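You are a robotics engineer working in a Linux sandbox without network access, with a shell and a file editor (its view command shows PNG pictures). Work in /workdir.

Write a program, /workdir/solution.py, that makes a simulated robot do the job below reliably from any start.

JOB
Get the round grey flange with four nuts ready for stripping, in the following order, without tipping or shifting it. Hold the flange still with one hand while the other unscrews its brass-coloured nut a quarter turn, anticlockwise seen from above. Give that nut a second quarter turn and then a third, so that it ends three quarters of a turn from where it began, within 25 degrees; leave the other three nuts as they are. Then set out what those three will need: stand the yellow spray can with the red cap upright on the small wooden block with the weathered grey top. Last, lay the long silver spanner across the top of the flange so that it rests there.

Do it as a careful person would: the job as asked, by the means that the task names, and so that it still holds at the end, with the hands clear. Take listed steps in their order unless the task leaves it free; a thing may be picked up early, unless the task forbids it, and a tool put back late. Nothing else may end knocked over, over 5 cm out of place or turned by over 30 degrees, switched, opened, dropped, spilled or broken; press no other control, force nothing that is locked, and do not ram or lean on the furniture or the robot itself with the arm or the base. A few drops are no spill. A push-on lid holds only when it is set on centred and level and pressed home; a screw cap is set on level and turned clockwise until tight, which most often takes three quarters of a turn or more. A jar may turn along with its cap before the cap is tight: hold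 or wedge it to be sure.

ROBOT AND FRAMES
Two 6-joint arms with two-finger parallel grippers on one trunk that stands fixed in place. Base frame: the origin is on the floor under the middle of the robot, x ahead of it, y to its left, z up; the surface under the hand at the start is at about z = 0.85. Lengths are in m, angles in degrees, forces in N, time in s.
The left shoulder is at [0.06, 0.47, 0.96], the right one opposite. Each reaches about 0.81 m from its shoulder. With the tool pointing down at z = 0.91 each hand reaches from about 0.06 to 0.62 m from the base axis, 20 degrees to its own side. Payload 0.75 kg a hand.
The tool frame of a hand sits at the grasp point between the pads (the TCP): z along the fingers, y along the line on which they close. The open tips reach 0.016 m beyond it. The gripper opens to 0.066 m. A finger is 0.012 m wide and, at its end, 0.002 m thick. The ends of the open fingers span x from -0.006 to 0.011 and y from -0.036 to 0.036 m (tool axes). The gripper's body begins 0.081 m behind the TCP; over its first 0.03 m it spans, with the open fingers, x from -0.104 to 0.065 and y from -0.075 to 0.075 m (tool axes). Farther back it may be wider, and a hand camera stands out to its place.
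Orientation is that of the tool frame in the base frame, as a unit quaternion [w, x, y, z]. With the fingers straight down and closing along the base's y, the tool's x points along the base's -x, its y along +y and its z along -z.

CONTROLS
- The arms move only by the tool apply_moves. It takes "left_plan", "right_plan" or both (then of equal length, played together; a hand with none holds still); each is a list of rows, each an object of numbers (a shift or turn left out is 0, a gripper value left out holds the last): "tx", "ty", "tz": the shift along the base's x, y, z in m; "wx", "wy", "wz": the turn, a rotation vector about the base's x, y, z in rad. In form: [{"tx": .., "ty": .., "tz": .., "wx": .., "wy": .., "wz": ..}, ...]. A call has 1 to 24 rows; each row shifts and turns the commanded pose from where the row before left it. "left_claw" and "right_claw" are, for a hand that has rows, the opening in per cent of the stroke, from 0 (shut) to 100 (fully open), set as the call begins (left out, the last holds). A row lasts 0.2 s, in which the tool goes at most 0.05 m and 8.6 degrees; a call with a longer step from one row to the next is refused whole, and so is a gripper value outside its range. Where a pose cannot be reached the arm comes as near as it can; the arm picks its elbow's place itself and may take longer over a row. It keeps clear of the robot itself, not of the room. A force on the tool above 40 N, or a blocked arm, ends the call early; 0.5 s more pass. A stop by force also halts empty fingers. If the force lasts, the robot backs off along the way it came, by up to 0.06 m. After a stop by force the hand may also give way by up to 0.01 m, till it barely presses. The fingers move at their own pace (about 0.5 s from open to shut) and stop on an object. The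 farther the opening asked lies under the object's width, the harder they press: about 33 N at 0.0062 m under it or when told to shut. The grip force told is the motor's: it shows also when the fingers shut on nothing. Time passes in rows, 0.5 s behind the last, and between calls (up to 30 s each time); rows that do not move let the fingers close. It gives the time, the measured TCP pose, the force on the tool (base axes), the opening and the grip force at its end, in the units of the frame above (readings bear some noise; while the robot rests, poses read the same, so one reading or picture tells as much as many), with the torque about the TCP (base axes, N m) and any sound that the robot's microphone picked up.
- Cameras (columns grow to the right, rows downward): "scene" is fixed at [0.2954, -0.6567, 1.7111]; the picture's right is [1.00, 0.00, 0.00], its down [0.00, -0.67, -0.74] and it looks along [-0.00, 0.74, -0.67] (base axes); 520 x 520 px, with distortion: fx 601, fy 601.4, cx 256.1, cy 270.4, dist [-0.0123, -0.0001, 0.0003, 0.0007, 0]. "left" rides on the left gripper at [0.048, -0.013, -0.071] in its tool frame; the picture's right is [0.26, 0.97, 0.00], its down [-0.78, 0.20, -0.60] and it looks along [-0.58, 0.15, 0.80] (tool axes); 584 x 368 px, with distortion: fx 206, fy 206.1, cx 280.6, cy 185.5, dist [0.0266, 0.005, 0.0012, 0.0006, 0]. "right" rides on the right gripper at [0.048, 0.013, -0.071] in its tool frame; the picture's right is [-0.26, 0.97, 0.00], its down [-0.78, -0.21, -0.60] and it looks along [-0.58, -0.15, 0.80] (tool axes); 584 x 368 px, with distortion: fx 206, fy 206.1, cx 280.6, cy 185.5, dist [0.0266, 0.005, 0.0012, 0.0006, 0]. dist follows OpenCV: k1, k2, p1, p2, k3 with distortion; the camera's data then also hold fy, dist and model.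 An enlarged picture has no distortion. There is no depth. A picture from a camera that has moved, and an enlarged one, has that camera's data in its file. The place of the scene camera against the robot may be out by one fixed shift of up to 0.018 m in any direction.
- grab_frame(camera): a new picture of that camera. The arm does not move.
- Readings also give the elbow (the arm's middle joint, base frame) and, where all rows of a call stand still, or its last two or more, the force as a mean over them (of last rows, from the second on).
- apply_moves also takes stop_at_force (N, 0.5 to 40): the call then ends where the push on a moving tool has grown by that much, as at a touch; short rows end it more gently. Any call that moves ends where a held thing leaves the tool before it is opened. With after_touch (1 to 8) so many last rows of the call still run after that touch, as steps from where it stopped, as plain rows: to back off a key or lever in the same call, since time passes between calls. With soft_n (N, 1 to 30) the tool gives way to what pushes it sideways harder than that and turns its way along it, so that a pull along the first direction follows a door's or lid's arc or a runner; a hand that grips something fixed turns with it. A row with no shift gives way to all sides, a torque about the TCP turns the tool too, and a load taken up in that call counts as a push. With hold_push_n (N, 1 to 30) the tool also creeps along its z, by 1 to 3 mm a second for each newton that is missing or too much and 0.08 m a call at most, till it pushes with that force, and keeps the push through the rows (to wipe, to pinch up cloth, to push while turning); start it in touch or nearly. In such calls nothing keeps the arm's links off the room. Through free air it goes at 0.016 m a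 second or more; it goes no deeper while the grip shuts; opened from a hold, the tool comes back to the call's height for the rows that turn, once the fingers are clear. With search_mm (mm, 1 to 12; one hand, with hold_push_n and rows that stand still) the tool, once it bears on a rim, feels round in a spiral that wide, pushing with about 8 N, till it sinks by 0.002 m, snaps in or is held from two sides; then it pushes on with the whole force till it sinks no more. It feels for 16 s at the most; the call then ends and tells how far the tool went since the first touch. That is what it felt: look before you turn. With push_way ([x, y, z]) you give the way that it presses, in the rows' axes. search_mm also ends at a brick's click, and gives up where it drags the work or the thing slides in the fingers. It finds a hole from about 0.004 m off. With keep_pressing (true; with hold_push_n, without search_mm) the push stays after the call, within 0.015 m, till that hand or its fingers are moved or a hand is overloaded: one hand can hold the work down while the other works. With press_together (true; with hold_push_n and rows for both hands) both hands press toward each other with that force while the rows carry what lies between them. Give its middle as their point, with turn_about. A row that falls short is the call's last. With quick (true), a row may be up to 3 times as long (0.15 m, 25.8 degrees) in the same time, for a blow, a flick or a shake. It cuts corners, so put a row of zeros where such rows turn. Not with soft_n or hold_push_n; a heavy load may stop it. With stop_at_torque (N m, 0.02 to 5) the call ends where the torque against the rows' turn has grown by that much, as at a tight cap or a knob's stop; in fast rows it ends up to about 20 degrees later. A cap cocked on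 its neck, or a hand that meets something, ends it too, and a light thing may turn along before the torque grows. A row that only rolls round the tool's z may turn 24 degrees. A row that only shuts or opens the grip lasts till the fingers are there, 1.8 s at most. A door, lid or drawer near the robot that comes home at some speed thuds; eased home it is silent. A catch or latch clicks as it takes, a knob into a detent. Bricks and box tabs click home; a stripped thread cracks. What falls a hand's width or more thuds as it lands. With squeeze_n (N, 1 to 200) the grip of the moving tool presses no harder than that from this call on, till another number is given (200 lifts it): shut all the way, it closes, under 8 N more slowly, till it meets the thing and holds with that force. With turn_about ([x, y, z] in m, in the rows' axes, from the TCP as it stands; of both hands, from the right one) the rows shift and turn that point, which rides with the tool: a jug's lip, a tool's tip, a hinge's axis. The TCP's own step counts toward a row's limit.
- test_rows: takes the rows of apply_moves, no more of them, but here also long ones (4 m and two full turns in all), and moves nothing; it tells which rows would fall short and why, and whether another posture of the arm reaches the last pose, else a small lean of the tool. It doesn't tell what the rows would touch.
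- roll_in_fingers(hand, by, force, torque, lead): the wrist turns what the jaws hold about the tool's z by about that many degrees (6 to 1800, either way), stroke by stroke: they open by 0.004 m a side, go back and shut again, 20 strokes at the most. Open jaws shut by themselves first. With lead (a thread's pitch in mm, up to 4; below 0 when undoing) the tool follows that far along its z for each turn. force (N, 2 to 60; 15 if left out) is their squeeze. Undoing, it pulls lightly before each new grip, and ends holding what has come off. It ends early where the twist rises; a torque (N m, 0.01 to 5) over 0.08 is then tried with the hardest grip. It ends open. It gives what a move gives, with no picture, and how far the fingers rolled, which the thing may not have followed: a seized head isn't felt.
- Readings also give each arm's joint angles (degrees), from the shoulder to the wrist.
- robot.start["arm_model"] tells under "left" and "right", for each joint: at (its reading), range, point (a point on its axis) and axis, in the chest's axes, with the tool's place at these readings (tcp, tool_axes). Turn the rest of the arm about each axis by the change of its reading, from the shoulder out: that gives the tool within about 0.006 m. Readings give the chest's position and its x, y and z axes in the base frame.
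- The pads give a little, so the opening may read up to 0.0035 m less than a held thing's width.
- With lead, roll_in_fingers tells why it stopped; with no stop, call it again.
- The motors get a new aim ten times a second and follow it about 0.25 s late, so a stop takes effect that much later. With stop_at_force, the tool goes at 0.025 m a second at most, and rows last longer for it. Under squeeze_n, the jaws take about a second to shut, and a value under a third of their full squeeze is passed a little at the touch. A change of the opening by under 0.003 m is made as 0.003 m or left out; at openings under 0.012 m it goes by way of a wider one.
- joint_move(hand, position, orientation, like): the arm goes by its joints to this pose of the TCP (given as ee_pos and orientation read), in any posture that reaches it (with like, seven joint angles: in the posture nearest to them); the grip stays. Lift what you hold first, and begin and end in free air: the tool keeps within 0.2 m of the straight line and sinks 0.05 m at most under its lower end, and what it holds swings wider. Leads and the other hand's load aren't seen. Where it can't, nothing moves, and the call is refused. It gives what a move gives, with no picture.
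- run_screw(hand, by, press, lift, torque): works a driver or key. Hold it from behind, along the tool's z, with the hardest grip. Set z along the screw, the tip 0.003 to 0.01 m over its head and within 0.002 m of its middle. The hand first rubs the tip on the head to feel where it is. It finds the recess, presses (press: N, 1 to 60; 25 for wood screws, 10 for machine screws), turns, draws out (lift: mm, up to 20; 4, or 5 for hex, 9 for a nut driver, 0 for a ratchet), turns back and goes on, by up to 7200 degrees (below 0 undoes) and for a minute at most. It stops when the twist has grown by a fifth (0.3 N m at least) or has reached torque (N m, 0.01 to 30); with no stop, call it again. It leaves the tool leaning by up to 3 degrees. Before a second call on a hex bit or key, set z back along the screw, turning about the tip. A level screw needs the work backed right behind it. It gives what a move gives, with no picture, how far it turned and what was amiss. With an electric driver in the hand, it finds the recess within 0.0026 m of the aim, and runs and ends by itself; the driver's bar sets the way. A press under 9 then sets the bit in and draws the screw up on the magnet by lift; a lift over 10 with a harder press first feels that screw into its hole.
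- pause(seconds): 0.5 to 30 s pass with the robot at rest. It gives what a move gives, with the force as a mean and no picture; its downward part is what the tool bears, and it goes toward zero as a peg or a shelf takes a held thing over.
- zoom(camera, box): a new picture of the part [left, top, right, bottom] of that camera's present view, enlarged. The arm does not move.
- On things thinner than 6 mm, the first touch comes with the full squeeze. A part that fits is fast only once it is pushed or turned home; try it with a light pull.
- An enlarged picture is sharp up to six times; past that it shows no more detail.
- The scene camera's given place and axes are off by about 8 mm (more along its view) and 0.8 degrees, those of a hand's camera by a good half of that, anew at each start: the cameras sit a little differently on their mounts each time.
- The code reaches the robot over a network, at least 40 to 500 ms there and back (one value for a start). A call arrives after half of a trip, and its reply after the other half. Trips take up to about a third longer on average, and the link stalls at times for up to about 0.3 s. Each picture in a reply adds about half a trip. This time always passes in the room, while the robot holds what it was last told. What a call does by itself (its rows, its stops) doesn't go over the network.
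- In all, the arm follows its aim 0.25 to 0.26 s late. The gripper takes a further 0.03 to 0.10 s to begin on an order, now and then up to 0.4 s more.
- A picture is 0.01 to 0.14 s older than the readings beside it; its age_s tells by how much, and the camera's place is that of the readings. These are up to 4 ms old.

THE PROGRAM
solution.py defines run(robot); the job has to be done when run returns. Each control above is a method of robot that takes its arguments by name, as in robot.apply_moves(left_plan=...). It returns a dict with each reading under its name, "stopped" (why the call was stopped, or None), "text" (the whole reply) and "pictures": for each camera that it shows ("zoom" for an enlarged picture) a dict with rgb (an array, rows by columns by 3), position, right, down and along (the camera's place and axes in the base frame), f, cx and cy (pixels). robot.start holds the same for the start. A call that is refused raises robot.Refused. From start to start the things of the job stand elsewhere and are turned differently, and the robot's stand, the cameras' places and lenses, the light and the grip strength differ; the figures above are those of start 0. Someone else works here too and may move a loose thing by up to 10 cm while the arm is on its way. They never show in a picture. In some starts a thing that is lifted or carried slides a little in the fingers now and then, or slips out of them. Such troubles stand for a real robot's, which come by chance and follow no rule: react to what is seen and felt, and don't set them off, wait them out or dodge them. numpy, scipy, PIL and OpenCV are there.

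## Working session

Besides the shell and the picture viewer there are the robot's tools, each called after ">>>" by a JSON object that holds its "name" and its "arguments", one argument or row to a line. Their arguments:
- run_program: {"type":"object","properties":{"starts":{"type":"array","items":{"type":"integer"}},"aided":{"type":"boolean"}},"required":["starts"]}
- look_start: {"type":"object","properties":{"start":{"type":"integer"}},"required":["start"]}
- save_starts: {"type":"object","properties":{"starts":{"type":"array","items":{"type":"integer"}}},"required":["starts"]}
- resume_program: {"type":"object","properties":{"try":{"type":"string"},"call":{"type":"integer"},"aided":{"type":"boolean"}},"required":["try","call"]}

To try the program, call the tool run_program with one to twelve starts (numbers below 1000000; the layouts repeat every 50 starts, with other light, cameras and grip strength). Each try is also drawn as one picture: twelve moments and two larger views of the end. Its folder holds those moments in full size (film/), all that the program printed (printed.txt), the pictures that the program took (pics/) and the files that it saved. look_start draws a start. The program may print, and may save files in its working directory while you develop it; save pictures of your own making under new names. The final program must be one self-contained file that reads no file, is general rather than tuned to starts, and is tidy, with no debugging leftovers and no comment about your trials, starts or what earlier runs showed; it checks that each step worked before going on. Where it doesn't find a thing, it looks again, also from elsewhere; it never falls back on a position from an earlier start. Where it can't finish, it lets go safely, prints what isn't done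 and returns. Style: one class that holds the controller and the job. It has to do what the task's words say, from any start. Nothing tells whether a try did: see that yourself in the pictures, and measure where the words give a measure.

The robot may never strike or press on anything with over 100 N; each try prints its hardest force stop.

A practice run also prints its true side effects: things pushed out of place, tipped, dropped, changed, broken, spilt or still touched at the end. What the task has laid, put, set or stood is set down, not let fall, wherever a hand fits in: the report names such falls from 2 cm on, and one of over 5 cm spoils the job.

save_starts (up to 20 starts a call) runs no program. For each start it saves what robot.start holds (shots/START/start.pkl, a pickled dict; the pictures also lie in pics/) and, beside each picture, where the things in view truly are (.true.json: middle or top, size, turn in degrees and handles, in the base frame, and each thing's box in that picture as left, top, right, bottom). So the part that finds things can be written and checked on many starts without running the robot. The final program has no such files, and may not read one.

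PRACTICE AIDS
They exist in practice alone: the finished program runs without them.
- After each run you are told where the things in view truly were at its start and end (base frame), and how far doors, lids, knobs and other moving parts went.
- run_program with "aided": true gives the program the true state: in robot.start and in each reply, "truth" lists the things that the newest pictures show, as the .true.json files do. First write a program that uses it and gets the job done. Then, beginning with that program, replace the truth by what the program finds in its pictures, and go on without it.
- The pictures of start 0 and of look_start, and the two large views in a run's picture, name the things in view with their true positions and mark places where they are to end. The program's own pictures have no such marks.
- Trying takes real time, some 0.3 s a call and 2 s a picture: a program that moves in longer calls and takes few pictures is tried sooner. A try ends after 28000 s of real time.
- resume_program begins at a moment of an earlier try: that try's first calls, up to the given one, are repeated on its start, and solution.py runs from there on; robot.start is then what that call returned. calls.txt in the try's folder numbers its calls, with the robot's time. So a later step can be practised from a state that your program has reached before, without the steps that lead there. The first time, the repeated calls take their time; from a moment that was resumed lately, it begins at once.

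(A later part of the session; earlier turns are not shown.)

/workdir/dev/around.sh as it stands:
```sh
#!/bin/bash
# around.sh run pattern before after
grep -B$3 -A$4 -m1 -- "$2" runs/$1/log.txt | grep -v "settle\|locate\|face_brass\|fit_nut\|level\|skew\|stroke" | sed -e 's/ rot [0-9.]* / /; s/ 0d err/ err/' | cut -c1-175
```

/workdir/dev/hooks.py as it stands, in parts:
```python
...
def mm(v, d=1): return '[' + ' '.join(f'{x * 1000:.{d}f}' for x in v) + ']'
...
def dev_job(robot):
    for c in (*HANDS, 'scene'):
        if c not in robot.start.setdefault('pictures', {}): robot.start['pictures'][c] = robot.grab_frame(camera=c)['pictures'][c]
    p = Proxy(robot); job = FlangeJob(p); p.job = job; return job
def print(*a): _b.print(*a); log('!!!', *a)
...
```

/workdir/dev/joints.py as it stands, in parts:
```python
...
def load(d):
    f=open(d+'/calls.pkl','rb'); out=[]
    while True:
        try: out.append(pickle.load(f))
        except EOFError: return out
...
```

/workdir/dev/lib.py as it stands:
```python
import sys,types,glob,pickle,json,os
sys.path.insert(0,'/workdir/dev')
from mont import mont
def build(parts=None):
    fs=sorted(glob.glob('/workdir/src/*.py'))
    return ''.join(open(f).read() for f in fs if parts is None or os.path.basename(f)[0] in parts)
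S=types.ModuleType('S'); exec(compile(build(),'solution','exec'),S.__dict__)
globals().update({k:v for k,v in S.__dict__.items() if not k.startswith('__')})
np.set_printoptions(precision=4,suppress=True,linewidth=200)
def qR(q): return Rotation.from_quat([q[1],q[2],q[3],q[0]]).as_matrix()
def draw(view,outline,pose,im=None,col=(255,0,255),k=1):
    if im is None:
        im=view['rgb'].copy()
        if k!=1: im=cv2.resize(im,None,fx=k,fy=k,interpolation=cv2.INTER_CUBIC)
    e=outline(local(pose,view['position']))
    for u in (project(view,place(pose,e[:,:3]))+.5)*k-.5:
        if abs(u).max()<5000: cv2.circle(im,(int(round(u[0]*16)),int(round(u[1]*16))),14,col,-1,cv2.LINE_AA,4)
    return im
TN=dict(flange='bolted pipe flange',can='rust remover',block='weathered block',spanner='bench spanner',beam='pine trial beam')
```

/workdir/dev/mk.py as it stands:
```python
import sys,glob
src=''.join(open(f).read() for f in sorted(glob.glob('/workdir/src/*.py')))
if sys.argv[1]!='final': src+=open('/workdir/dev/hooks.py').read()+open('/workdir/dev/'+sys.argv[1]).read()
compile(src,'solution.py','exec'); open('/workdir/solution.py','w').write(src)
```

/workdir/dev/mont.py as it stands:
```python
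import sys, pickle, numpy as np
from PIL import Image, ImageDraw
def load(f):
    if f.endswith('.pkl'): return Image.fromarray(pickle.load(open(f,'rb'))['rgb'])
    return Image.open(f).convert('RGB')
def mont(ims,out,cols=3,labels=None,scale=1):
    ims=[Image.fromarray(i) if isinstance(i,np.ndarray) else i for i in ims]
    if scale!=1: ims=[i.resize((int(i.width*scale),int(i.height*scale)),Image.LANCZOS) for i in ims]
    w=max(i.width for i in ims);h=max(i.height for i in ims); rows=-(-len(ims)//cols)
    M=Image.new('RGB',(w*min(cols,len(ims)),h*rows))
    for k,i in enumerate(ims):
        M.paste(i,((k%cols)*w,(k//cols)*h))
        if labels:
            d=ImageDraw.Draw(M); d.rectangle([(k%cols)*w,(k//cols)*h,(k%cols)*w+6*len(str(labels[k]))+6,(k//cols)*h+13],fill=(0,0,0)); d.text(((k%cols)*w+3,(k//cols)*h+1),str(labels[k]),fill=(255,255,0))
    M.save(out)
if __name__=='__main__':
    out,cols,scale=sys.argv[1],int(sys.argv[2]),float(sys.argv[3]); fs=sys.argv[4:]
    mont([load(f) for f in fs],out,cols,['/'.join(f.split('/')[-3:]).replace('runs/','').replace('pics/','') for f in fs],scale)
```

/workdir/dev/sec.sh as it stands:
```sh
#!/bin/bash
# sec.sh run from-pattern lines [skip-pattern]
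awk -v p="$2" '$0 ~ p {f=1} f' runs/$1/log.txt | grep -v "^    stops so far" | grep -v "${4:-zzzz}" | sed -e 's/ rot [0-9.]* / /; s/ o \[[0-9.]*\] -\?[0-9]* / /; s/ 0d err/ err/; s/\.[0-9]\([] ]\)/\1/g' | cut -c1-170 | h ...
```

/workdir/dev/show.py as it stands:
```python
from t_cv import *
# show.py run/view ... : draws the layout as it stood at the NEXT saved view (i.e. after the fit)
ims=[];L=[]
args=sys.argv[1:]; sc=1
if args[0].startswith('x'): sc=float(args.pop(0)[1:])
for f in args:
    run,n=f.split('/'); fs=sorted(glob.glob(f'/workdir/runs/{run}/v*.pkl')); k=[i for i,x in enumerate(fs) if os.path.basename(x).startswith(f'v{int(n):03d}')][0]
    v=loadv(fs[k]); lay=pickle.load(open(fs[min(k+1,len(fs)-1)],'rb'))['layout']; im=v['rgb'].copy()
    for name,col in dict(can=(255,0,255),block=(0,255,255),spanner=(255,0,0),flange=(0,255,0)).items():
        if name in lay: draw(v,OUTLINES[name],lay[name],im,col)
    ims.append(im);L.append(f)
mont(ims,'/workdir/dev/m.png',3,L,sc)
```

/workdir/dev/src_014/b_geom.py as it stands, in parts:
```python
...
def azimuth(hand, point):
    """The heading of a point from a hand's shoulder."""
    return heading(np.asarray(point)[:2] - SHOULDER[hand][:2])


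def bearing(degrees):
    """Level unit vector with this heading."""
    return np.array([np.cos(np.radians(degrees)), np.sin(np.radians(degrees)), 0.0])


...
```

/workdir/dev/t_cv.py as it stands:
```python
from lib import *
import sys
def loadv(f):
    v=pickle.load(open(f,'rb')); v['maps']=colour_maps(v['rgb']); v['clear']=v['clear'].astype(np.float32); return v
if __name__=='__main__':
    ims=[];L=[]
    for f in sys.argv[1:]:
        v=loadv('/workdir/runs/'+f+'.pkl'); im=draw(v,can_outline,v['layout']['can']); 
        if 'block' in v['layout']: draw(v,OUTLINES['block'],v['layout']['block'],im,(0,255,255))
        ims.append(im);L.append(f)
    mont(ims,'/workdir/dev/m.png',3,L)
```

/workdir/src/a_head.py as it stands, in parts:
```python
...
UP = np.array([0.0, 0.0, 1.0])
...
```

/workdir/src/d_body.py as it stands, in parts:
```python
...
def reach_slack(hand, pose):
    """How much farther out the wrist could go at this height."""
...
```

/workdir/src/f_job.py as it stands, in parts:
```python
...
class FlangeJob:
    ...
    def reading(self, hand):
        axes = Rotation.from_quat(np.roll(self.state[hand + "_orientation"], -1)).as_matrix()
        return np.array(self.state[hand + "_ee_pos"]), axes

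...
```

View /workdir/dev/m.png

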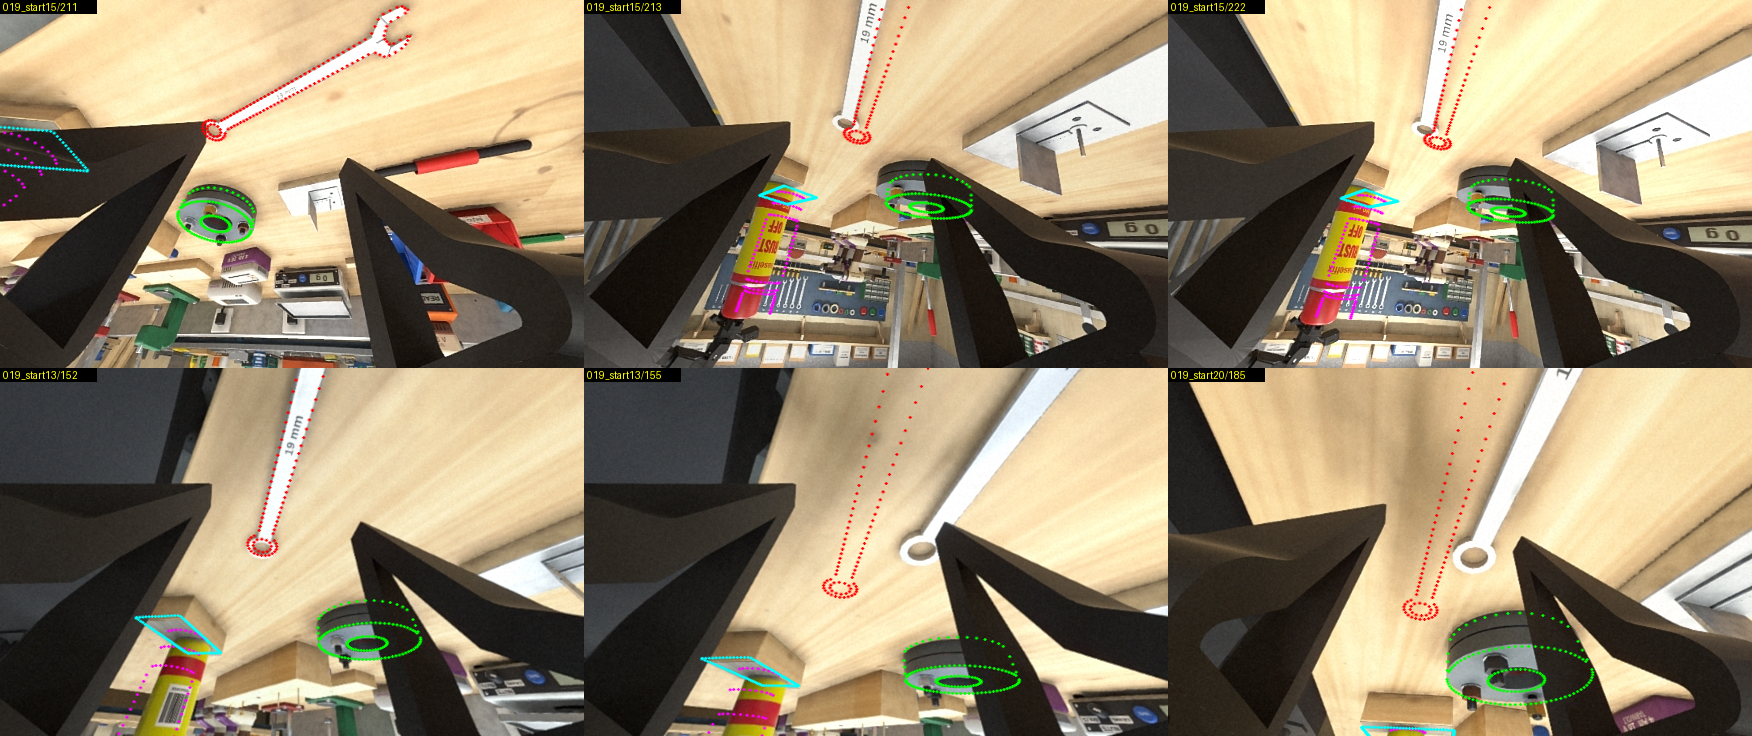

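```bash
cd /workdir; dev/sec.sh 019_start15 "== pick_can" 135 "settle\|best_fit\|face_brass\|fit_nut\|> fit\|_scene"
```

```text
== pick_can
#163 t239 R1 right_claw=100 [308 -560 1192] cmd [0 0 0] err [-0 0 -0] F [8 -2 5] gap 66 0N 
#164 t242 R13 [304 -411 1155] cmd [-3 148 -40] 34d err [-0 0 3] F [9 1 11] gap 66 0N 
  v165_right
#166 t246 R13 [334 -368 1130] cmd [30 42 -22] 16d err [-0 0 -2] F [10 0 9] gap 66 0N 
#167 t247 R3 [338 -365 1127] cmd [8 2 -8] err [-4 0 5] F [1 -2 8] gap 66 0N 
#168 t248 R2 [343 -364 1121] cmd [4 -0 -6] err [0 1 0] F [-1 2 8] gap 66 0N 
  v169_right
#170 t250 R4 [364 -371 1102] cmd [20 -6 -18] 2d err [-0 -0 0] F [-0 2 7] gap 66 0N 
#171 t251 R2 [365 -371 1095] cmd [0 0 -6] err [0 -0 -0] F [1 0 8] gap 66 0N 
#172 t252 R5 [393 -362 1067] cmd [26 9 -28] err [2 -0 0] F [-0 1 7] gap 66 0N 
#173 t253 R2 [391 -362 1055] cmd [-2 0 -10] err [-0 -0 -2] F [6 0 6] gap 66 0N 
#174 t254 R1 right_claw=0 [391 -362 1055] cmd [0 0 0] err [0 0 -0] F [3 1 6] gap 54 33N 
== carry_can
#175 t257 R8 [389 -361 1128] cmd [0 0 80] 1d err [-1 1 -7] F [-11 -1 -14] gap 51 34N 
#176 t260 R24 [381 -262 1162] cmd [-53 215 7] 32d err [44 -116 27] F [0 -0 -0] gap 0 26N stopped in row 12 (right hand): the held thing left the tool; the commanded pose 
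    stopped in row 12 (right hand): the held thing left the tool; the commanded pose is now the measured one
== let_go
#177 t261 R1 right_claw=100 [381 -262 1162] cmd [0 0 0] err [0 0 -0] F [4 3 6] gap 66 0N 
#178 t264 R9 [342 -288 1231] cmd [-41 -30 74] err [2 4 -5] F [-0 0 -10] gap 66 0N 
!!! Trouble: the can is not between the fingers.
== withdraw
#179 t267 R13 [305 -564 1168] cmd [-38 -270 -69] 58d err [0 -5 7] F [11 -4 9] gap 66 0N 
== stand_can
== pick_can
#182 t270 R1 right_claw=100 [304 -564 1168] cmd [0 0 0] err [-0 0 -0] F [9 -3 7] gap 66 0N 
#183 t273 R13 [281 -330 1153] cmd [-20 231 -16] 52d err [-1 1 1] F [6 2 4] gap 66 0N 
  v184_right
#185 t277 R13 [306 -282 1131] cmd [24 48 -19] 16d err [0 0 -1] F [9 3 10] gap 66 0N 
#186 t278 R3 [310 -279 1127] cmd [6 4 -9] err [-2 -1 5] F [1 -2 8] gap 66 0N 
  v187_right
#188 t280 R4 [334 -278 1102] cmd [24 2 -23] 2d err [-0 -1 -2] F [1 2 6] gap 66 0N 
#189 t281 R2 [335 -276 1097] cmd [0 1 -6] err [0 0 1] F [2 -2 6] gap 66 0N 
#190 t282 R5 [357 -259 1067] cmd [22 16 -30] err [-0 0 -0] F [1 1 8] gap 66 0N 
#191 t284 R2 [358 -260 1057] cmd [0 -0 -10] err [0 0 0] F [-1 0 6] gap 66 0N 
#192 t285 R1 right_claw=0 [359 -259 1057] cmd [0 0 0] err [0 0 -0] F [-2 -1 2] gap 54 32N 
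== carry_can
#193 t287 R8 [358 -260 1128] cmd [0 0 81] 1d err [-1 -0 -9] F [-9 -5 -15] gap 54 33N 
#194 t290 R13 [337 -145 1135] cmd [-20 115 9] 14d err [-0 -0 -2] F [-9 -11 -14] gap 54 33N 
  > sight_can_over_block (False) -> (([334 -166 922] yaw -0 tilt 2.3), [ 0.0022  0.023  -0.    ], False)
#196 t292 R3 [334 -129 1135] cmd [-2 15 0] 2d err [-0 0 -0] F [-7 -12 -12] gap 54 34N 
#197 t296 R14 hold_push_n=3 [335 -126 1103] cmd [0 0 0] err [1 2 -32] F [5 4 4] gap 54 33N 
#198 t299 R14 hold_push_n=3 [337 -125 1098] cmd [0 0 0] err [1 0 -4] F [1 2 1] gap 54 33N 
#199 t302 R14 hold_push_n=3 [337 -125 1098] cmd [0 0 0] err [-0 -0 0] F [3 3 6] gap 54 33N 
  > sight_can_over_block (True) -> (([343 -138 890] yaw -0 tilt 0.3), [-0.0067 -0.0054 -0.    ], True)
== put_down
#201 t306 R14 hold_push_n=3 [337 -126 1098] cmd [0 0 0] err [0 -0 -0] F [0 -1 1] gap 54 33N 
== let_go
#202 t307 R1 right_claw=100 [336 -127 1097] cmd [0 0 0] err [-0 -1 -0] F [1 -1 2] gap 66 0N 
#203 t310 R9 [302 -167 1155] cmd [-35 -43 70] err [1 3 -13] F [0 0 -8] gap 66 0N 
== withdraw
#204 t315 R23 [303 -564 1169] cmd [2 -391 6] 73d err [-1 -5 7] F [2 1 -8] gap 66 0N 
== withdraw
== lay_spanner
#209 t324 L1 left_claw=100 [304 383 1182] cmd [0 0 0] err [0 -0 0] F [0 -0 0] gap 66 0N 
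#210 t328 L13 [358 256 1047] cmd [53 -128 -137] 16d err [0 1 2] F [2 0 6] gap 66 0N 
  v211_left
  > spanner_on_flange () -> False
  > plan_spanner () -> (([23 0 17] yaw -0 tilt 146.0), ([0 0 34] yaw -45 tilt 0.0))
== pick_spanner
#212 t334 L13 [393 257 962] cmd [37 3 -85] 52d err [-3 -1 -0] F [-2 0 4] gap 66 0N 
  v213_left
!!! Trouble: the spanner is not under the fingers.
== withdraw
#214 t339 L23 [310 381 1145] cmd [-88 123 192] 67d err [5 0 -9] F [1 1 -8] gap 66 0N 
== lay_spanner
#217 t347 L1 left_claw=100 [310 381 1148] cmd [0 0 0] err [0 0 2] F [4 -2 -3] gap 66 0N 
#218 t350 L13 [353 256 1051] cmd [48 -126 -103] 16d err [-4 1 6] F [-1 2 3] gap 66 0N 
  v219_left
  > spanner_on_flange () -> False
  > plan_spanner () -> (([23 0 17] yaw -0 tilt 146.0), ([0 0 34] yaw -45 tilt 0.0))
== pick_spanner
#220 t356 L13 [396 258 962] cmd [42 2 -89] 52d err [0 -1 0] F [1 -1 6] gap 66 0N 
#221 t357 L2 [395 259 952] cmd [-0 1 -10] err [-0 -0 -0] F [2 -2 6] gap 66 0N 
  v222_left
!!! Trouble: the spanner is not under the fingers.
== withdraw
#223 t359 L8 [389 304 1004] cmd [-4 44 66] 2d err [-1 -0 -14] F [0 -1 -10] gap 66 0N 
#224 t364 L23 [309 380 1160] cmd [-85 77 150] 67d err [5 -0 5] F [2 1 -10] gap 66 0N 
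== lay_spanner
#227 t372 L1 left_claw=100 [309 380 1161] cmd [0 0 0] err [-0 0 1] F [4 -1 -3] gap 66 0N 
#228 t375 L13 [355 255 1052] cmd [48 -125 -116] 16d err [-3 0 7] F [2 -0 8] gap 66 0N 
  v229_left
  > spanner_on_flange () -> False
  > plan_spanner () -> (([23 0 17] yaw -0 tilt 146.0), ([0 0 34] yaw -45 tilt 0.0))
== pick_spanner
#230 t381 L13 [394 260 963] cmd [40 3 -90] 52d err [-1 0 0] F [2 -1 6] gap 66 0N 
#231 t382 L2 [395 259 953] cmd [1 -0 -10] err [-0 0 0] F [2 -0 8] gap 66 0N 
  v232_left
!!! Trouble: the spanner is not under the fingers.
== withdraw
#233 t384 L8 [392 304 1005] cmd [-4 44 66] 2d err [1 0 -13] F [-1 -1 -8] gap 66 0N 
#234 t390 L23 [308 378 1159] cmd [-87 76 149] 67d err [4 -2 4] F [1 -2 -8] gap 66 0N 
== lay_spanner
#237 t398 L1 left_claw=100 [308 379 1161] cmd [0 0 0] err [-0 0 2] F [3 -1 -2] gap 66 0N 
#238 t401 L13 [354 258 1052] cmd [49 -123 -116] 16d err [-4 3 7] F [1 0 6] gap 66 0N 
  v239_left
  > spanner_on_flange () -> False
  > plan_spanner () -> (([23 0 17] yaw -0 tilt 146.0), ([0 0 34] yaw -45 tilt 0.0))
== pick_spanner
#240 t407 L13 [395 258 961] cmd [41 1 -89] 52d err [-0 -1 -1] F [2 -1 7] gap 66 0N 
  v241_left
!!! Trouble: the spanner is not under the fingers.
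== withdraw
#242 t412 L23 [308 378 1145] cmd [-91 122 193] 66d err [4 -2 -9] F [1 1 -9] gap 66 0N 
== lay_spanner
#245 t420 L1 left_claw=100 [308 378 1147] cmd [0 0 0] err [-0 0 2] F [1 -1 -4] gap 66 0N 
#246 t423 L13 [355 260 1053] cmd [49 -123 -102] 16d err [-2 5 8] F [-0 1 5] gap 66 0N 
  v247_left
  > spanner_on_flange () -> False
  > plan_spanner () -> (([23 0 17] yaw -0 tilt 146.0), ([0 0 34] yaw -45 tilt 0.0))
== pick_spanner
#248 t429 L13 [395 257 962] cmd [40 -0 -90] 52d err [-0 -2 0] F [3 -1 7] gap 66 0N 
#249 t430 L2 [395 259 953] cmd [0 2 -10] err [-0 -0 0] F [2 -2 6] gap 66 0N 
  v250_left
!!! Trouble: the spanner is not under the fingers.
== withdraw
#251 t432 L8 [391 305 1004] cmd [-4 44 66] 2d err [0 1 -15] F [0 -1 -9] gap 66 0N 
#252 t438 L23 [308 377 1159] cmd [-87 75 150] 67d err [4 -3 4] F [2 0 -8] gap 66 0N 
== lay_spanner
#255 t445 L1 left_claw=100 [308 377 1161] cmd [0 0 0] err [-0 0 2] F [4 -1 -2] gap 66 0N 
#256 t448 L13 [354 259 1054] cmd [50 -122 -116] 16d err [-3 4 9] F [1 -0 8] gap 66 0N 
  v257_left
  > spanner_on_flange () -> False
  > plan_spanner () -> (([23 0 17] yaw -0 tilt 146.0), ([0 0 34] yaw -45 tilt 0.0))
== pick_spanner
#258 t454 L13 [395 258 962] cmd [41 0 -91] 52d err [-0 -1 -0] F [2 -1 7] gap 66 0N 
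  v259_left
!!! Trouble: the spanner is not under the fingers.
== withdraw
#260 t460 L23 [308 379 1146] cmd [-90 122 193] 66d err [4 -1 -8] F [2 1 -8] gap 66 0N 
== lay_spanner
#263 t468 L1 left_claw=100 [308 379 1149] cmd [0 0 0] err [-0 -0 2] F [2 -2 -4] gap 66 0N 
#264 t471 L13 [355 259 1050] cmd [50 -124 -104] 16d err [-2 3 5] F [0 1 4] gap 66 0N 
  v265_left
```

```bash
cd /workdir; cat runs/019_start19/printed.txt | cut -c1-150 | head -20; dev/around.sh 019_start19 "stopped on its way" 30 10
```

```text
Trouble: the right arm was stopped on its way.
Trouble: the right arm was stopped on its way.
Trouble: the right arm was stopped on its way.
Trouble: the right arm was stopped on its way.
Trouble: the right arm was stopped on its way.
Trouble: the right arm was stopped on its way.
Trouble: the right arm was stopped on its way.
Trouble: the right arm was stopped on its way.
Trouble: the right arm was stopped on its way.
Not done: turning the brass nut, standing the can on the block, laying the spanner across the flange.
#133 t214 L1 left_claw=0.0 [549.2 245.9 904.5] cmd [0.0 0.0 0.0] err [-0.1 -0.1 -0.3] F [2 -1 6] gap 18.8 21N o [905.0] 10 
#134 t216 L4 [549.4 246.0 904.4] cmd [0.0 0.0 0.0] 15d err [0.2 0.1 -0.1] F [16 -8 12] gap 18.8 21N o [904.9] 10 
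#135 t217 L1 left_claw=51.5 [549.5 246.0 903.7] cmd [0.0 0.0 0.0] err [0.1 0.0 -0.7] F [1 -1 3] gap 33.9 0N o [905.0] 11 
  v136_left
  = turned 270.0 truth 267.6 nut in tool [-0.1 0.9 3.5]
#137 t219 L4 [548.7 247.1 929.6] cmd [0.4 0.6 33.6] 1d err [-1.2 0.5 -7.7] F [-15 6 -6] gap 33.9 0N o [905.1] 11 
#138 t222 L11 [545.5 245.1 1015.7] cmd [-6.0 -2.2 77.7] 28d err [2.8 0.2 8.4] F [-26 12 -10] gap 33.9 0N o [905.1] 10 
  v139_left
  > best_fit (flange, 2) -> ([514.3 206.3 849.9] yaw 0.0 tilt 0.3)
  v140_left
  = turned 270.6 truth 267.6 nut in tool [-0.5 7.9 115.5]
== withdraw
#141 t227 L15 [311.2 376.5 1157.6] cmd [-241.2 136.0 142.9] 35d err [6.9 -4.6 -1.0] F [11 -5 7] gap 33.9 0N o [905.1] 10 
#142 t228 L1 left_claw=100.0 [310.7 376.8 1157.7] cmd [0.0 0.0 0.0] err [-0.5 0.3 0.1] F [-3 0 -6] gap 65.8 0N o [905.1] 10 
#143 t232 R11 [456.8 166.0 920.3] cmd [0.0 0.0 80.0] 2d err [-4.4 -4.0 -64.8] F [-4 -3 -9] gap 0.0 16N o [1157.8] -1 
#144 t234 R10 [462.7 172.4 1022.2] cmd [4.4 4.0 64.8] err [1.5 2.4 37.1] F [-9 -13 -1] gap 0.0 17N o [1157.8] -2 
#145 t236 R24 [459.8 168.6 1015.3] cmd [32.6 -98.1 94.5] 8d err [-35.5 94.3 -101.4] F [-21 -32 -6] gap 0.0 0N o [1157.8] -1 stopped in row 4 (right hand): the force on the too
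    stopped in row 4 (right hand): the force on the tool passed its limit at 40 N (the readings are from after the stop); the commanded pose is now the measured one
#146 t237 R24 [458.1 165.5 1003.7] cmd [33.6 -96.0 95.1] 8d err [-35.3 92.9 -106.7] F [-18 -29 -5] gap 0.0 0N o [1157.8] -1 stopped in row 4 (right hand): the force on the too
    stopped in row 4 (right hand): the force on the tool passed its limit at 40 N (the readings are from after the stop); the commanded pose is now the measured one
#147 t239 R24 [456.1 162.2 994.0] cmd [35.1 -93.6 96.1] 8d err [-37.1 90.3 -105.8] F [-12 -21 -2] gap 0.0 0N o [1157.8] -1 stopped in row 4 (right hand): the force on the tool
    stopped in row 4 (right hand): the force on the tool passed its limit at 40 N (the readings are from after the stop); the commanded pose is now the measured one
!!! Trouble: the right arm was stopped on its way.
== withdraw
#148 t240 R24 [454.7 159.0 993.5] cmd [36.3 -91.2 96.9] 8d err [-37.7 88.0 -97.4] F [-21 -32 -5] gap 0.0 0N o [1157.8] -1 stopped in row 4 (right hand): the force on the tool 
    stopped in row 4 (right hand): the force on the tool passed its limit at 40 N (the readings are from after the stop); the commanded pose is now the measured one
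#149 t242 R24 [452.6 155.6 987.8] cmd [37.2 -89.5 96.9] 8d err [-39.3 86.1 -102.6] F [9 12 6] gap 0.0 0N o [1157.8] -1 stopped in row 5 (right hand): the force on the tool pas
    stopped in row 5 (right hand): the force on the tool passed its limit at 40 N (the readings are from after the stop); the commanded pose is now the measured one
#150 t244 R24 [450.2 152.0 986.2] cmd [37.7 -88.1 97.4] 8d err [-40.1 84.5 -99.0] F [9 13 6] gap 0.0 0N o [1157.7] 0 stopped in row 5 (right hand): the force on the tool passe
    stopped in row 5 (right hand): the force on the tool passed its limit at 40 N (the readings are from after the stop); the commanded pose is now the measured one
!!! Trouble: the right arm was stopped on its way.
== withdraw
#151 t245 R24 [447.6 147.6 986.7] cmd [43.0 -92.4 98.2] 8d err [-45.6 88.0 -97.7] F [9 14 6] gap 0.0 0N o [1157.7] 0 stopped in row 5 (right hand): the force on the tool passe
```

```bash
cd /workdir/dev; cat > t_tmp.py <<'E'
from lib import *
def calls(run):
    f=open(f'/workdir/runs/{run}/calls.pkl','rb'); out=[]
    while True:
        try: out.append(pickle.load(f))
        except EOFError: return out
if __name__=='__main__':
  for n,name,kw,r in calls(sys.argv[1]):
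    if int(sys.argv[2])<=n<=int(sys.argv[3]) and 'right_ee_pos' in r:
        h=sys.argv[4]
        P=(np.array(r[h+'_ee_pos']),qR(r[h+'_orientation']))
        print(n,P[0],'slack %.3f'%reach_slack(h,P),r[h+'_joint angles'],r[h+'_force'],r[h+'_moment'],(r['stopped'] or '')[:16])
        if len(sys.argv)>5:
            for q in kw.get(h+'_plan',[])[:7]: print('      ',np.array(list(q.values())))
E
cp t_tmp.py t_calls.py; python3 t_calls.py 019_start19 142 146 right rows; python3 t_calls.py 019_start19 147 175 right; cd ..; grep -c "can is not between" runs/*/printed.txt | grep -v ":0"; grep -c "spanner is not between" runs/*/printed.txt | grep -v ":0"; ls runs | wc -l; grep -l "== carry_can" runs/*/log.txt | wc -l
```

```text
142 [0.4612 0.17   0.9051] slack 0.026 [57.7, 58.0, 0.0, 46.5, 4.0, 11.8, -1.6] [2.0, 2.5, 9.9] [0.1, -0.02, 0.0] 
143 [0.4568 0.166  0.9203] slack 0.025 [57.5, 56.2, 0.0, 44.7, 6.6, 19.3, -3.8] [-3.6, -2.9, -8.8] [0.33, -0.24, -0.04] 
       [ 0.      0.      0.008   0.0033 -0.0005  0.0014]
       [ 0.      0.      0.008   0.0033 -0.0005  0.0014]
       [ 0.      0.      0.008   0.0033 -0.0005  0.0014]
       [ 0.      0.      0.008   0.0033 -0.0005  0.0014]
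       [ 0.      0.      0.008   0.0033 -0.0005  0.0014]
       [ 0.      0.      0.008   0.0033 -0.0005  0.0014]
       [ 0.      0.      0.008   0.0033 -0.0005  0.0014]
144 [0.4627 0.1724 1.0222] slack 0.006 [57.3, 56.4, 0.0, 26.5, 4.2, 34.4, -1.3] [-8.8, -12.8, -0.6] [0.18, -0.02, 0.03] 
       [ 0.0005  0.0004  0.0072  0.     -0.      0.    ]
       [ 0.0005  0.0004  0.0072  0.     -0.      0.    ]
       [ 0.0005  0.0004  0.0072  0.     -0.      0.    ]
       [ 0.0005  0.0004  0.0072  0.     -0.      0.    ]
       [ 0.0005  0.0004  0.0072  0.     -0.      0.    ]
       [ 0.0005  0.0004  0.0072  0.     -0.      0.    ]
       [ 0.0005  0.0004  0.0072  0.     -0.      0.    ]
145 [0.4598 0.1686 1.0153] slack 0.008 [57.3, 55.3, 0.0, 28.9, 4.3, 35.0, -1.3] [-21.1, -32.4, -5.9] [0.42, -0.13, -0.01] stopped in row 4
       [-0.0018 -0.0029  0.0069 -0.0006  0.0012  0.0015]
       [-0.0018 -0.0029  0.0069 -0.0006  0.0012  0.0015]
       [-0.0018 -0.0029  0.0069 -0.0006  0.0012  0.0015]
       [-0.0018 -0.0029  0.0069 -0.0006  0.0012  0.0015]
       [-0.0018 -0.0029  0.0069 -0.0006  0.0012  0.0015]
       [-0.0018 -0.0029  0.0069 -0.0006  0.0012  0.0015]
       [-0.0018 -0.0029  0.0069 -0.0006  0.0012  0.0015]
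146 [0.4581 0.1655 1.0037] slack 0.009 [57.3, 54.8, 0.0, 31.1, 4.2, 35.2, -1.3] [-18.0, -28.9, -4.6] [0.04, 0.08, 0.01] stopped in row 4
       [-0.0017 -0.0028  0.0069  0.     -0.     -0.    ]
       [-0.0017 -0.0028  0.0069  0.     -0.     -0.    ]
       [-0.0017 -0.0028  0.0069  0.     -0.     -0.    ]
       [-0.0017 -0.0028  0.0069  0.     -0.     -0.    ]
       [-0.0017 -0.0028  0.0069  0.     -0.     -0.    ]
       [-0.0017 -0.0028  0.0069  0.     -0.     -0.    ]
       [-0.0017 -0.0028  0.0069  0.     -0.     -0.    ]
147 [0.4561 0.1622 0.994 ] slack 0.011 [57.3, 54.1, 0.0, 33.2, 4.1, 35.3, -1.2] [-12.3, -20.6, -2.2] [-0.34, 0.38, 0.02] stopped in row 4
148 [0.4547 0.159  0.9935] slack 0.013 [57.3, 53.2, 0.0, 34.7, 3.9, 35.3, -1.2] [-21.2, -32.0, -5.3] [0.41, -0.12, -0.03] stopped in row 4
149 [0.4526 0.1556 0.9878] slack 0.015 [57.3, 52.6, 0.0, 36.1, 3.7, 36.0, -1.2] [9.2, 12.3, 6.3] [-0.3, 0.39, -0.01] stopped in row 5
150 [0.4502 0.152  0.9862] slack 0.016 [57.3, 51.8, 0.0, 37.3, 3.7, 37.0, -1.2] [9.3, 13.4, 6.1] [-0.32, 0.35, 0.05] stopped in row 5
151 [0.4476 0.1476 0.9867] slack 0.017 [57.3, 51.0, 0.0, 37.9, 3.6, 38.6, -1.2] [9.1, 13.6, 6.0] [-0.32, 0.36, 0.05] stopped in row 5
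152 [0.4976 0.0556 1.0575] slack 0.018 [49.5, 41.9, 0.0, 38.0, 3.2, 54.0, -0.3] [-2.3, -2.5, -10.1] [0.29, -0.32, -0.02] 
153 [ 0.542  -0.2626  1.1121] slack 0.099 [22.2, 11.5, 0.0, 71.5, 3.2, 64.0, -0.2] [19.7, 8.5, 6.9] [0.26, -0.38, 0.01] 
154 [ 0.3654 -0.535   1.1664] slack 0.195 [-13.7, -15.8, 0.0, 87.5, 2.6, 93.3, 0.4] [14.5, -2.2, 9.9] [-0.08, -0.4, -0.04] 
155 [ 0.3096 -0.5597  1.1767] slack 0.217 [-21.7, -21.0, 0.0, 89.2, 2.6, 100.8, 0.4] [12.4, -2.9, 10.1] [-0.21, -0.37, -0.11] 
156 [ 0.3083 -0.5592  1.1762] slack 0.217 [-21.7, -21.0, 0.0, 89.3, 2.6, 101.1, 0.4] [9.2, -2.3, 5.7] [-0.19, -0.38, -0.06] 
159 [ 0.3067 -0.5591  1.1762] slack 0.219 [-21.8, -21.2, 0.0, 89.5, 2.6, 101.2, 0.4] [5.1, -1.4, 2.3] [-0.04, -0.14, -0.05] 
165 [ 0.3058 -0.5589  1.177 ] slack 0.219 [-21.8, -21.4, 0.0, 89.5, 2.6, 101.3, 0.4] [3.1, -1.0, 0.9] [-0.02, -0.05, 0.0] 
166 [ 0.4798 -0.1514  1.1517] slack 0.039 [36.4, 20.6, 0.0, 47.6, 2.1, 85.9, 1.7] [-20.4, -15.0, -17.5] [0.17, -0.37, -0.06] 
167 [0.383  0.0002 1.1445] slack 0.022 [55.0, 28.0, 0.0, 38.6, 1.5, 82.8, 2.0] [-5.2, -7.3, -2.4] [-0.23, 0.11, 0.03] 
168 [0.4027 0.044  1.0281] slack 0.042 [55.9, 33.5, 0.0, 52.2, 1.5, 63.2, 1.5] [2.0, 2.0, 7.3] [-0.38, 0.23, -0.01] 
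172 [0.402  0.0449 1.0203] slack 0.044 [55.9, 33.8, 0.0, 53.2, 1.8, 62.3, 1.5] [-6.3, -8.7, -3.3] [0.32, -0.3, -0.02] 
173 [0.457  0.1721 0.961 ] slack 0.021 [58.1, 54.8, 0.0, 41.3, 1.4, 21.4, 1.4] [-19.1, -31.4, -1.4] [0.21, -0.02, -0.01] 
174 [0.4555 0.1742 0.9506] slack 0.021 [58.4, 55.7, 0.0, 41.2, 0.9, 20.9, 1.9] [-14.1, -25.6, 1.5] [-0.41, 0.27, -0.01] 
runs/014_start0/printed.txt:1
runs/016_start6/printed.txt:4
runs/019_start15/printed.txt:1
runs/016_start11/printed.txt:1
59
38
```

```bash
cd /workdir; dev/around.sh 019_start9 "passed its limit" 14 8
```

```text
  v175_left
  > fit (([348.9 281.4 862.8] yaw 137.7 tilt 1.2), 0.9888, 0.6742) moved [1.3 -1.2 0.0]
  = slope 1.1 in at_rest [348.9 281.4 862.8]
#176 t294 L5 [356.4 277.6 927.4] cmd [1.5 -0.7 -36.3] 1d err [4.5 -1.2 5.3] F [2 -1 7] gap 65.8 0N o [1169.4] 2 
#177 t296 L3 [351.9 279.0 911.8] cmd [-4.5 1.2 -16.1] err [0.0 0.2 0.5] F [3 0 7] gap 65.8 0N o [1169.4] 1 
  v178_left
  > fit (([350.3 279.7 860.3] yaw 137.5 tilt 1.4), 1, 0.6591) moved [1.3 -1.7 -2.5]
#179 t297 L1 left_claw=60.6 [351.4 279.1 910.2] cmd [0.0 0.0 0.0] err [-0.5 0.1 -1.6] F [4 -2 6] gap 39.8 0N o [1169.4] 0 
#180 t298 L4 [353.6 275.7 882.9] cmd [1.7 -2.0 -28.4] 1d err [0.5 -1.4 1.1] F [1 -2 6] gap 39.8 0N o [1169.5] 2 
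#181 t299 L2 [352.3 277.1 872.1] cmd [-0.5 1.4 -10.7] err [-0.8 -0.0 -0.1] F [2 -3 6] gap 39.8 0N o [1169.5] 1 
#182 t300 L3 [353.8 277.1 866.1] cmd [0.8 0.0 -12.3] err [0.7 -0.0 6.3] F [0 -0 25] gap 39.4 0N o [1169.6] 2 
#183 t302 L2 [353.6 277.1 866.3] cmd [-0.7 0.0 -8.4] err [0.5 -0.0 8.6] F [-3 1 2] gap 39.6 0N o [1169.9] -1 stopped in row 2 (left hand): the force on the tool passed its lim
    stopped in row 2 (left hand): the force on the tool passed its limit at 48 N (the readings are from after the stop); the commanded pose is now the measured one
#184 t303 L2 [353.6 276.7 865.9] cmd [-0.5 0.0 -8.6] 2d err [0.5 -0.4 8.2] F [-13 9 12] gap 39.6 0N o [1169.9] -1 
#185 t304 L1 left_claw=0.0 [353.9 276.8 866.0] cmd [0.0 0.0 0.0] err [0.3 0.1 0.1] F [-8 5 14] gap 15.6 33N o [1169.9] -0 
#186 t305 L6 [350.0 279.4 895.4] cmd [0.0 0.0 50.0] 1d err [-3.9 2.6 -20.6] F [-1 -0 -13] gap 15.6 33N o [1169.8] -1 
#187 t307 L3 [355.2 275.9 915.4] cmd [3.9 -2.6 20.6] err [1.3 -0.9 -0.6] F [-0 0 -13] gap 15.6 33N o [1169.8] -0 
#188 t312 L24 [399.7 30.8 951.5] cmd [39.5 -244.5 28.9] 56d err [5.0 -0.6 7.2] F [-20 29 -10] gap 15.6 33N o [1169.7] -1 
#189 t313 L1 [399.7 30.6 951.5] cmd [0.0 0.0 0.0] err [0.0 -0.2 0.0] F [-20 27 -9] gap 15.6 33N o [1169.7] 1 
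```

```bash
cd /workdir; sed -n 140,147p runs/019_start19/calls.txt | cut -c1-120; cat > dev/e10.py <<'E'
def run(robot):
    job = dev_job(robot); h = 'right'
    def show(t):
        r = job.state; _b.print(t, mm(r[h+'_ee_pos']), 'slack %.3f' % reach_slack(h, job.reading(h)), r[h+'_joint angles'], r[h+'_force'], r['stopped'], 't', r['t'])
    show('start')
    p = job.reading(h)[0]
    job.state = job.robot.joint_move(hand=h, position=(p - 0.06 * bearing(azimuth(h, p)) + 0.02 * UP).tolist(), orientation=job.state[h+'_orientation'], like=job.state[h+'_joint angles'])
    show('joint'); _b.print(job.state['text'][-400:])
E
python3 dev/mk.py e10.py
```

```text
140 222.6 s zoom
141 226.6 s apply_moves
142 228.5 s apply_moves
143 231.5 s apply_moves
144 234.2 s apply_moves
145 235.8 s apply_moves
146 237.3 s apply_moves
147 238.8 s apply_moves
```

>>> {"name": "resume_program", "arguments": {
  "try": "019_start19",
  "call": 144,
  "aided": true
}}

```text
start 19: the program ran to its end; ended at 237 s after 4 calls; force stops 1, the hardest at 40 N; side effects: none; picture: runs/020_start19/film.png
truly, at the start (base frame, m): bolted pipe flange middle [0.513, 0.204, 0.867], turned -86.0 degrees; brass flange nut middle [0.548, 0.245, 0.896], turned to 1080.0 degrees (shut 0.0, open 1440.0); rust remover middle [0.442, -0.244, 0.967], turned 17.0 degrees; weathered block middle [0.304, -0.18, 0.87], turned -136.0 degrees; bench spanner middle [0.315, 0.252, 0.853], turned -79.0 degrees; black flange nut middle [0.477, 0.164, 0.891], turned to -0.0 degrees (shut 0.0, open 1440.0); nut collar middle [0.477, 0.164, 0.885], slid to -0.0 (shut -0.001, open 0.009); zinc flange nut middle [0.472, 0.24, 0.891], turned to -0.0 degrees (shut 0.0, open 1440.0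); nut collar middle [0.472, 0.24, 0.885], slid to -0.0 (shut -0.001, open 0.009); outer nail middle [0.54, -0.03, 0.93], slid to 0.0 (shut 0.0, open 0.03); inner nail middle [0.54, -0.1, 0.93], slid to 0.0 (shut 0.0, open 0.03); rusty flange nut middle [0.554, 0.169, 0.891], turned to -0.0 degrees (shut 0.0, open 1440.0); nut collar middle [0.554, 0.169, 0.885], slid to -0.0 (shut -0.001, open 0.009); pine trial beam middle [0.54, -0.19, 0.885], turned 90.0 degrees; second brass screw middle [0.54, -0.27, 0.931], slid to 0.0 (shut 0.0, open 0.029); bracket with rivet middle [0.53, 0.39, 0.885], turned 90.0 degrees
truly, at the end (base frame, m): bolted pipe flange middle [0.513, 0.204, 0.867], turned -86.0 degrees; brass flange nut middle [0.549, 0.245, 0.898], turned to 1347.6 degrees (shut 0.0, open 1440.0); rust remover middle [0.442, -0.244, 0.967], turned 17.0 degrees; weathered block middle [0.304, -0.18, 0.87], turned -136.0 degrees; bench spanner middle [0.315, 0.252, 0.853], turned -79.0 degrees; black flange nut middle [0.478, 0.164, 0.891], turned to -0.0 degrees (shut 0.0, open 1440.0); zinc flange nut middle [0.473, 0.24, 0.891], turned to -0.0 degrees (shut 0.0, open 1440.0); nut collar middle [0.473, 0.24, 0.885], slid to -0.0 (shut -0.001, open 0.009); rusty flange nut middle [0.554, 0.169, 0.891], turned to -0.0 degrees (shut 0.0, open 1440.0); nut collar middle [0.554, 0.169, 0.885], slid to -0.0 (shut -0.001, open 0.009); nut collar middle [0.549, 0.245, 0.892], slid to 0.0066 (shut -0.001, open 0.009); outer nail middle [0.54, -0.03, 0.93], slid to 0.0 (shut 0.0, open 0.03); bracket with rivet middle [0.53, 0.39, 0.885], turned 90.0 degrees; inner nail middle [0.54, -0.1, 0.93], slid to 0.0 (shut 0.0, open 0.03); spare purple battery pack middle [0.74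, 0.13, 0.882], turned 100.0 degrees; pine trial beam middle [0.54, -0.19, 0.885], turned 90.0 degrees
truly, parts that move: brass flange nut turns from 0 (shut) to 1440 (open) degrees: 1080 at the start, 1080 to 1347.6 on the way, 1347.6 at the end; black flange nut turns from 0 (shut) to 1440 (open) degrees: -0 at the start, -0 to -0 on the way, -0 at the end; nut collar slides from -1 (shut) to 9 (open) mm: -0 at the start, -0 to 6.6 on the way, 6.6 at the end; zinc flange nut turns from 0 (shut) to 1440 (open) degrees: -0 at the start, -0 to -0 on the way, -0 at the end; outer nail slides from 0 (shut) to 30 (open) mm: 0 at the start, 0 to 0 on the way, 0 at the end; inner nail slides from 0 (shut) to 30 (open) mm: 0 at the start, 0 to 0 on the way, 0 at the end; rusty flange nut turns from 0 (shut) to 1440 (open) degrees: -0 at the start, -0 to -0 on the way, -0 at the end; second brass screw slides from 0 (shut) to 29 (open) mm: 0 at the start, 0 to 0 on the way, 0 at the end
start [462.6 172.6 1022.3] slack 0.006 [57.3, 56.4, 0.0, 26.5, 4.2, 34.4, -1.3] [-9.0, -13.1, -0.8] None t 234.2
joint [458.7 167.0 1000.1] slack 0.012 [57.3, 54.3, 0.0, 33.5, 4.7, 31.9, -1.9] [-19.5, -31.0, -5.2] stopped (right hand): the force on the tool passed its limit at 40 N (the readings are from after the stop); the commanded pose is now the measured one t 236.6
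orce: 0.0
right_joint angles: [57.3, 54.3, 0.0, 33.5, 4.7, 31.9, -1.9]
right_elbow: [0.2099, -0.236, 1.087]
chest position: [-0.0001, -0.0, 0.9599]
chest axes: [[1.0, 0.0, 0.0], [0.0, 1.0, 0.0], [0.0, 0.0, 1.0]]
stops so far: 1, the hardest at 40 N
stopped (right hand): the force on the tool passed its limit at 40 N (the readings are from after the stop); the commanded pose is now the measured one
```

```bash
cd /workdir; dev/around.sh 014_start0 "left the tool" 6 1; dev/around.sh 016_start11 "left the tool" 6 1;  for r in runs/01[3-9]*; do awk -v r=$r '/== carry_can/{f=1} /== let_go/{if(f)print r, s; f=0; s=""} f&&/ gap /{match($0,/gap [0-9.]*/); s=s" "substr($0,RSTART+4,RLENGTH-4)}' $r/log.txt; done | cut -c6-140
```

```text
#216 t351 R5 [353.8 -211.7 1067.3] cmd [27.0 24.2 -28.6] err [-0.7 -1.1 -6.0] F [-9 -7 -3] gap 66.0 0N o [1186.5] 3 
#217 t352 R2 [356.2 -208.9 1067.1] cmd [0.7 1.1 -6.1] err [1.7 1.7 5.9] F [1 -2 8] gap 66.0 0N o [1186.5] 1 
#218 t353 R1 right_claw=0.0 [355.8 -208.0 1066.5] cmd [0.0 0.0 0.0] err [-0.4 0.9 -0.6] F [-4 -1 3] gap 53.0 33N o [1186.6] 1 
== carry_can
#219 t356 R8 [357.0 -204.8 1129.3] cmd [0.0 0.0 79.3] 1d err [1.2 3.2 -16.5] F [-3 -4 -6] gap 0.0 26N o [1186.7] 2 stopped in row 8 (right hand): the held thing left the tool;
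    stopped in row 8 (right hand): the held thing left the tool; the commanded pose is now the measured one
#178 t310 L2 [361.6 358.5 880.3] cmd [0.2 0.6 -7.2] err [0.4 -0.3 0.6] F [2 -1 8] gap 39.9 0N o [1175.3] 2 
#179 t314 L14 hold_push_n=3 [362.2 359.2 866.9] cmd [0.0 0.0 0.0] err [0.6 0.7 -13.4] F [2 -1 13] gap 39.5 0N o [1175.4] 1 
#180 t317 L14 hold_push_n=3 [362.1 359.2 866.9] cmd [0.0 0.0 0.0] err [-0.1 0.0 0.0] F [1 -2 12] gap 39.5 0N o [1175.6] 1 
#181 t318 L1 left_claw=0.0 [363.9 359.4 866.6] cmd [0.0 0.0 0.0] err [1.8 0.2 -0.3] F [7 -2 12] gap 15.6 33N o [1175.6] 1 
#182 t320 L6 [355.8 360.9 901.7] cmd [0.0 0.0 50.0] 1d err [-8.1 1.5 -14.9] F [0 -0 -12] gap 15.6 33N o [1175.7] 2 
#183 t323 L24 [386.4 346.9 959.9] cmd [183.6 -115.4 51.8] 19d err [-153.0 101.4 6.4] F [7 -2 2] gap 0.0 25N o [1175.7] 5 stopped in row 6 (left hand): the held thing left the 
    stopped in row 6 (left hand): the held thing left the tool; the commanded pose is now the measured one
014_start0  53.3 53.3 53.3 53.3 53.3 53.3
014_start0  0.0
014_start0  52.8 52.8 52.8 52.8 52.8 52.8
014_start11  53.6 52.8 52.8 52.8 52.8 52.8 52.8
014_start14  54.0 54.0 54.0 54.0 54.0 53.8
014_start14  53.8 53.8 53.8 53.8 53.8 53.8 53.8 53.8
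014_start17  53.2 53.2 53.2 53.2 53.2 53.2
014_start5  52.5 52.5 52.5 52.5 52.5 52.5 52.5 52.5 52.5 52.5
014_start8  53.2 53.2 53.2 53.2 53.4 53.4
015_start11  53.2 51.7 51.7 51.7 51.7 51.7
015_start14  53.8 53.8 53.8 53.8 53.8 53.8
015_start14  53.6 53.6 53.6 53.6 53.6 53.6 53.6 53.6 53.6 53.6
015_start17  53.4 53.4 53.4 53.4 53.4 53.4
015_start5  53.7 53.7 53.7 53.7 53.7 53.5
015_start7  53.4 51.6 51.5 51.4 51.3 51.1
016_start11  52.8 51.7 51.7 51.7 51.7 51.7
016_start14  53.8 53.8 53.8 53.8 53.8 53.8
016_start14  53.6 53.6 53.6 53.6 53.6 53.6
016_start17  53.4 53.4 53.4 53.4 53.4 53.2
016_start6  50.8 50.8 50.8 50.8 50.8 50.8 50.8
019_start12  53.7 53.7 53.7 53.7 53.7 53.7 53.7
019_start13  53.4 53.4 53.4 53.4 53.4 53.4 53.4
019_start15  51.7 0.0
019_start15  54.1 54.1 54.1 54.1 54.1 54.1 54.1
019_start18  54.0 54.0 54.0 54.0 54.0 54.0
019_start20  53.1 53.1 53.1 53.1 53.1 53.1
019_start22  55.0 54.8 54.8 54.8 54.8 54.8 54.8 54.8 54.8 54.8
019_start9  53.5 53.5 53.5 53.5 53.5 53.5
```

```bash
cd /workdir; cp -r src dev/src_019; cat dev/t_truth.py; cd dev; python3 t_truth.py 019_start15 "rust remover" "weathered block" | tail -22; python3 t_truth.py 019_start13 "rust remover" "weathered block" | tail -12; grep -h "sight_can_over" ../runs/019_start13/log.txt
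```

```text
import sys,glob,pickle,numpy as np
run=sys.argv[1]; names=sys.argv[2:]
last={}
for f in sorted(glob.glob(f'/workdir/runs/{run}/v*.pkl')):
    v=pickle.load(open(f,'rb'))
    for n,t in v['truth'].items():
        if any(k in n for k in names):
            s=[t.get(k) for k in('centre','yaw','tilt','now') if k in t]
            if str(s)!=last.get(n): print(f.split('/')[-1],n,s); last[n]=str(s)
v000_left.pkl rust remover [[0.391, -0.366, 0.967], -8.0, 0]
v000_left.pkl weathered block [[0.324, -0.126, 0.87], 67.0, 0]
v180_scene.pkl rust remover [[0.359, -0.262, 0.968], 134.0, 0]
v195_scene.pkl rust remover [[0.336, -0.144, 1.046], 147.0, 2]
v200_scene.pkl rust remover [[0.336, -0.121, 1.009], 148.0, 2]
v205_scene.pkl rust remover [[0.341, -0.119, 1.008], 147.0, 0]
v000_left.pkl rust remover [[0.377, -0.356, 0.967], 19.0, 0]
v000_left.pkl weathered block [[0.297, -0.027, 0.87], -46.0, 0]
v134_scene.pkl rust remover [[0.29, -0.029, 1.041], 62.0, 1]
v138_scene.pkl rust remover [[0.304, -0.028, 1.009], 62.0, 3]
v143_scene.pkl rust remover [[0.309, -0.032, 1.008], 59.0, 0]
  > sight_can_over_block (False) -> (([268.7 -15.6 922.1] yaw 0.0 tilt 3.4), [ 0.0201 -0.0029 -0.    ], False)
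  > sight_can_over_block (True) -> (([291.6 -19.9 892.0] yaw 0.0 tilt 1.2), [-0.0026  0.0013 -0.    ], True)
```

```bash
cd /workdir/dev; python3 show.py 019_start15/195 019_start15/200 019_start15/206 019_start13/134 019_start13/138 019_start13/144; grep -A5 "v200_scene" ../runs/019_start15/log.txt | cut -c1-150;  grep -A5 "v205_scene" ../runs/019_start15/log.txt | cut -c1-150; python3 t_truth.py 019_start15 flange | head -1
```

```text
  v200_scene
  > best_fit (can, 3) -> ([364.9 -135.6 909.5] yaw -0.0 tilt 0.3)
  > best_fit (block, 0.8) -> ([336.9 -144.1 850.4] yaw 66.8 tilt 0.6)
  > sight_can_over_block (True) -> (([343.5 -138.7 890.6] yaw -0.0 tilt 0.3), [-0.0067 -0.0054 -0.    ], True)
== put_down
#201 t306 R14 hold_push_n=3 [337.2 -126.1 1098.5] cmd [0.0 0.0 0.0] 0d err [0.1 -0.2 -0.1] rot 0.9 F [0 -1 1] gap 54.1 33N o [1182.1] -0 
  v205_scene
  > best_fit (can, 0.8) -> ([344.7 -137.5 889.3] yaw -0.0 tilt 0.7)
  > best_fit (block, 0.8) -> ([337.2 -145.8 850.5] yaw 66.6 tilt 0.4)
  v206_scene
  > best_fit (can, 0.8) -> ([345.9 -138.1 889.6] yaw -0.0 tilt 1.1)
== withdraw
v000_left.pkl bolted pipe flange [[0.578, 0.026, 0.867], 22.0, 0]
```

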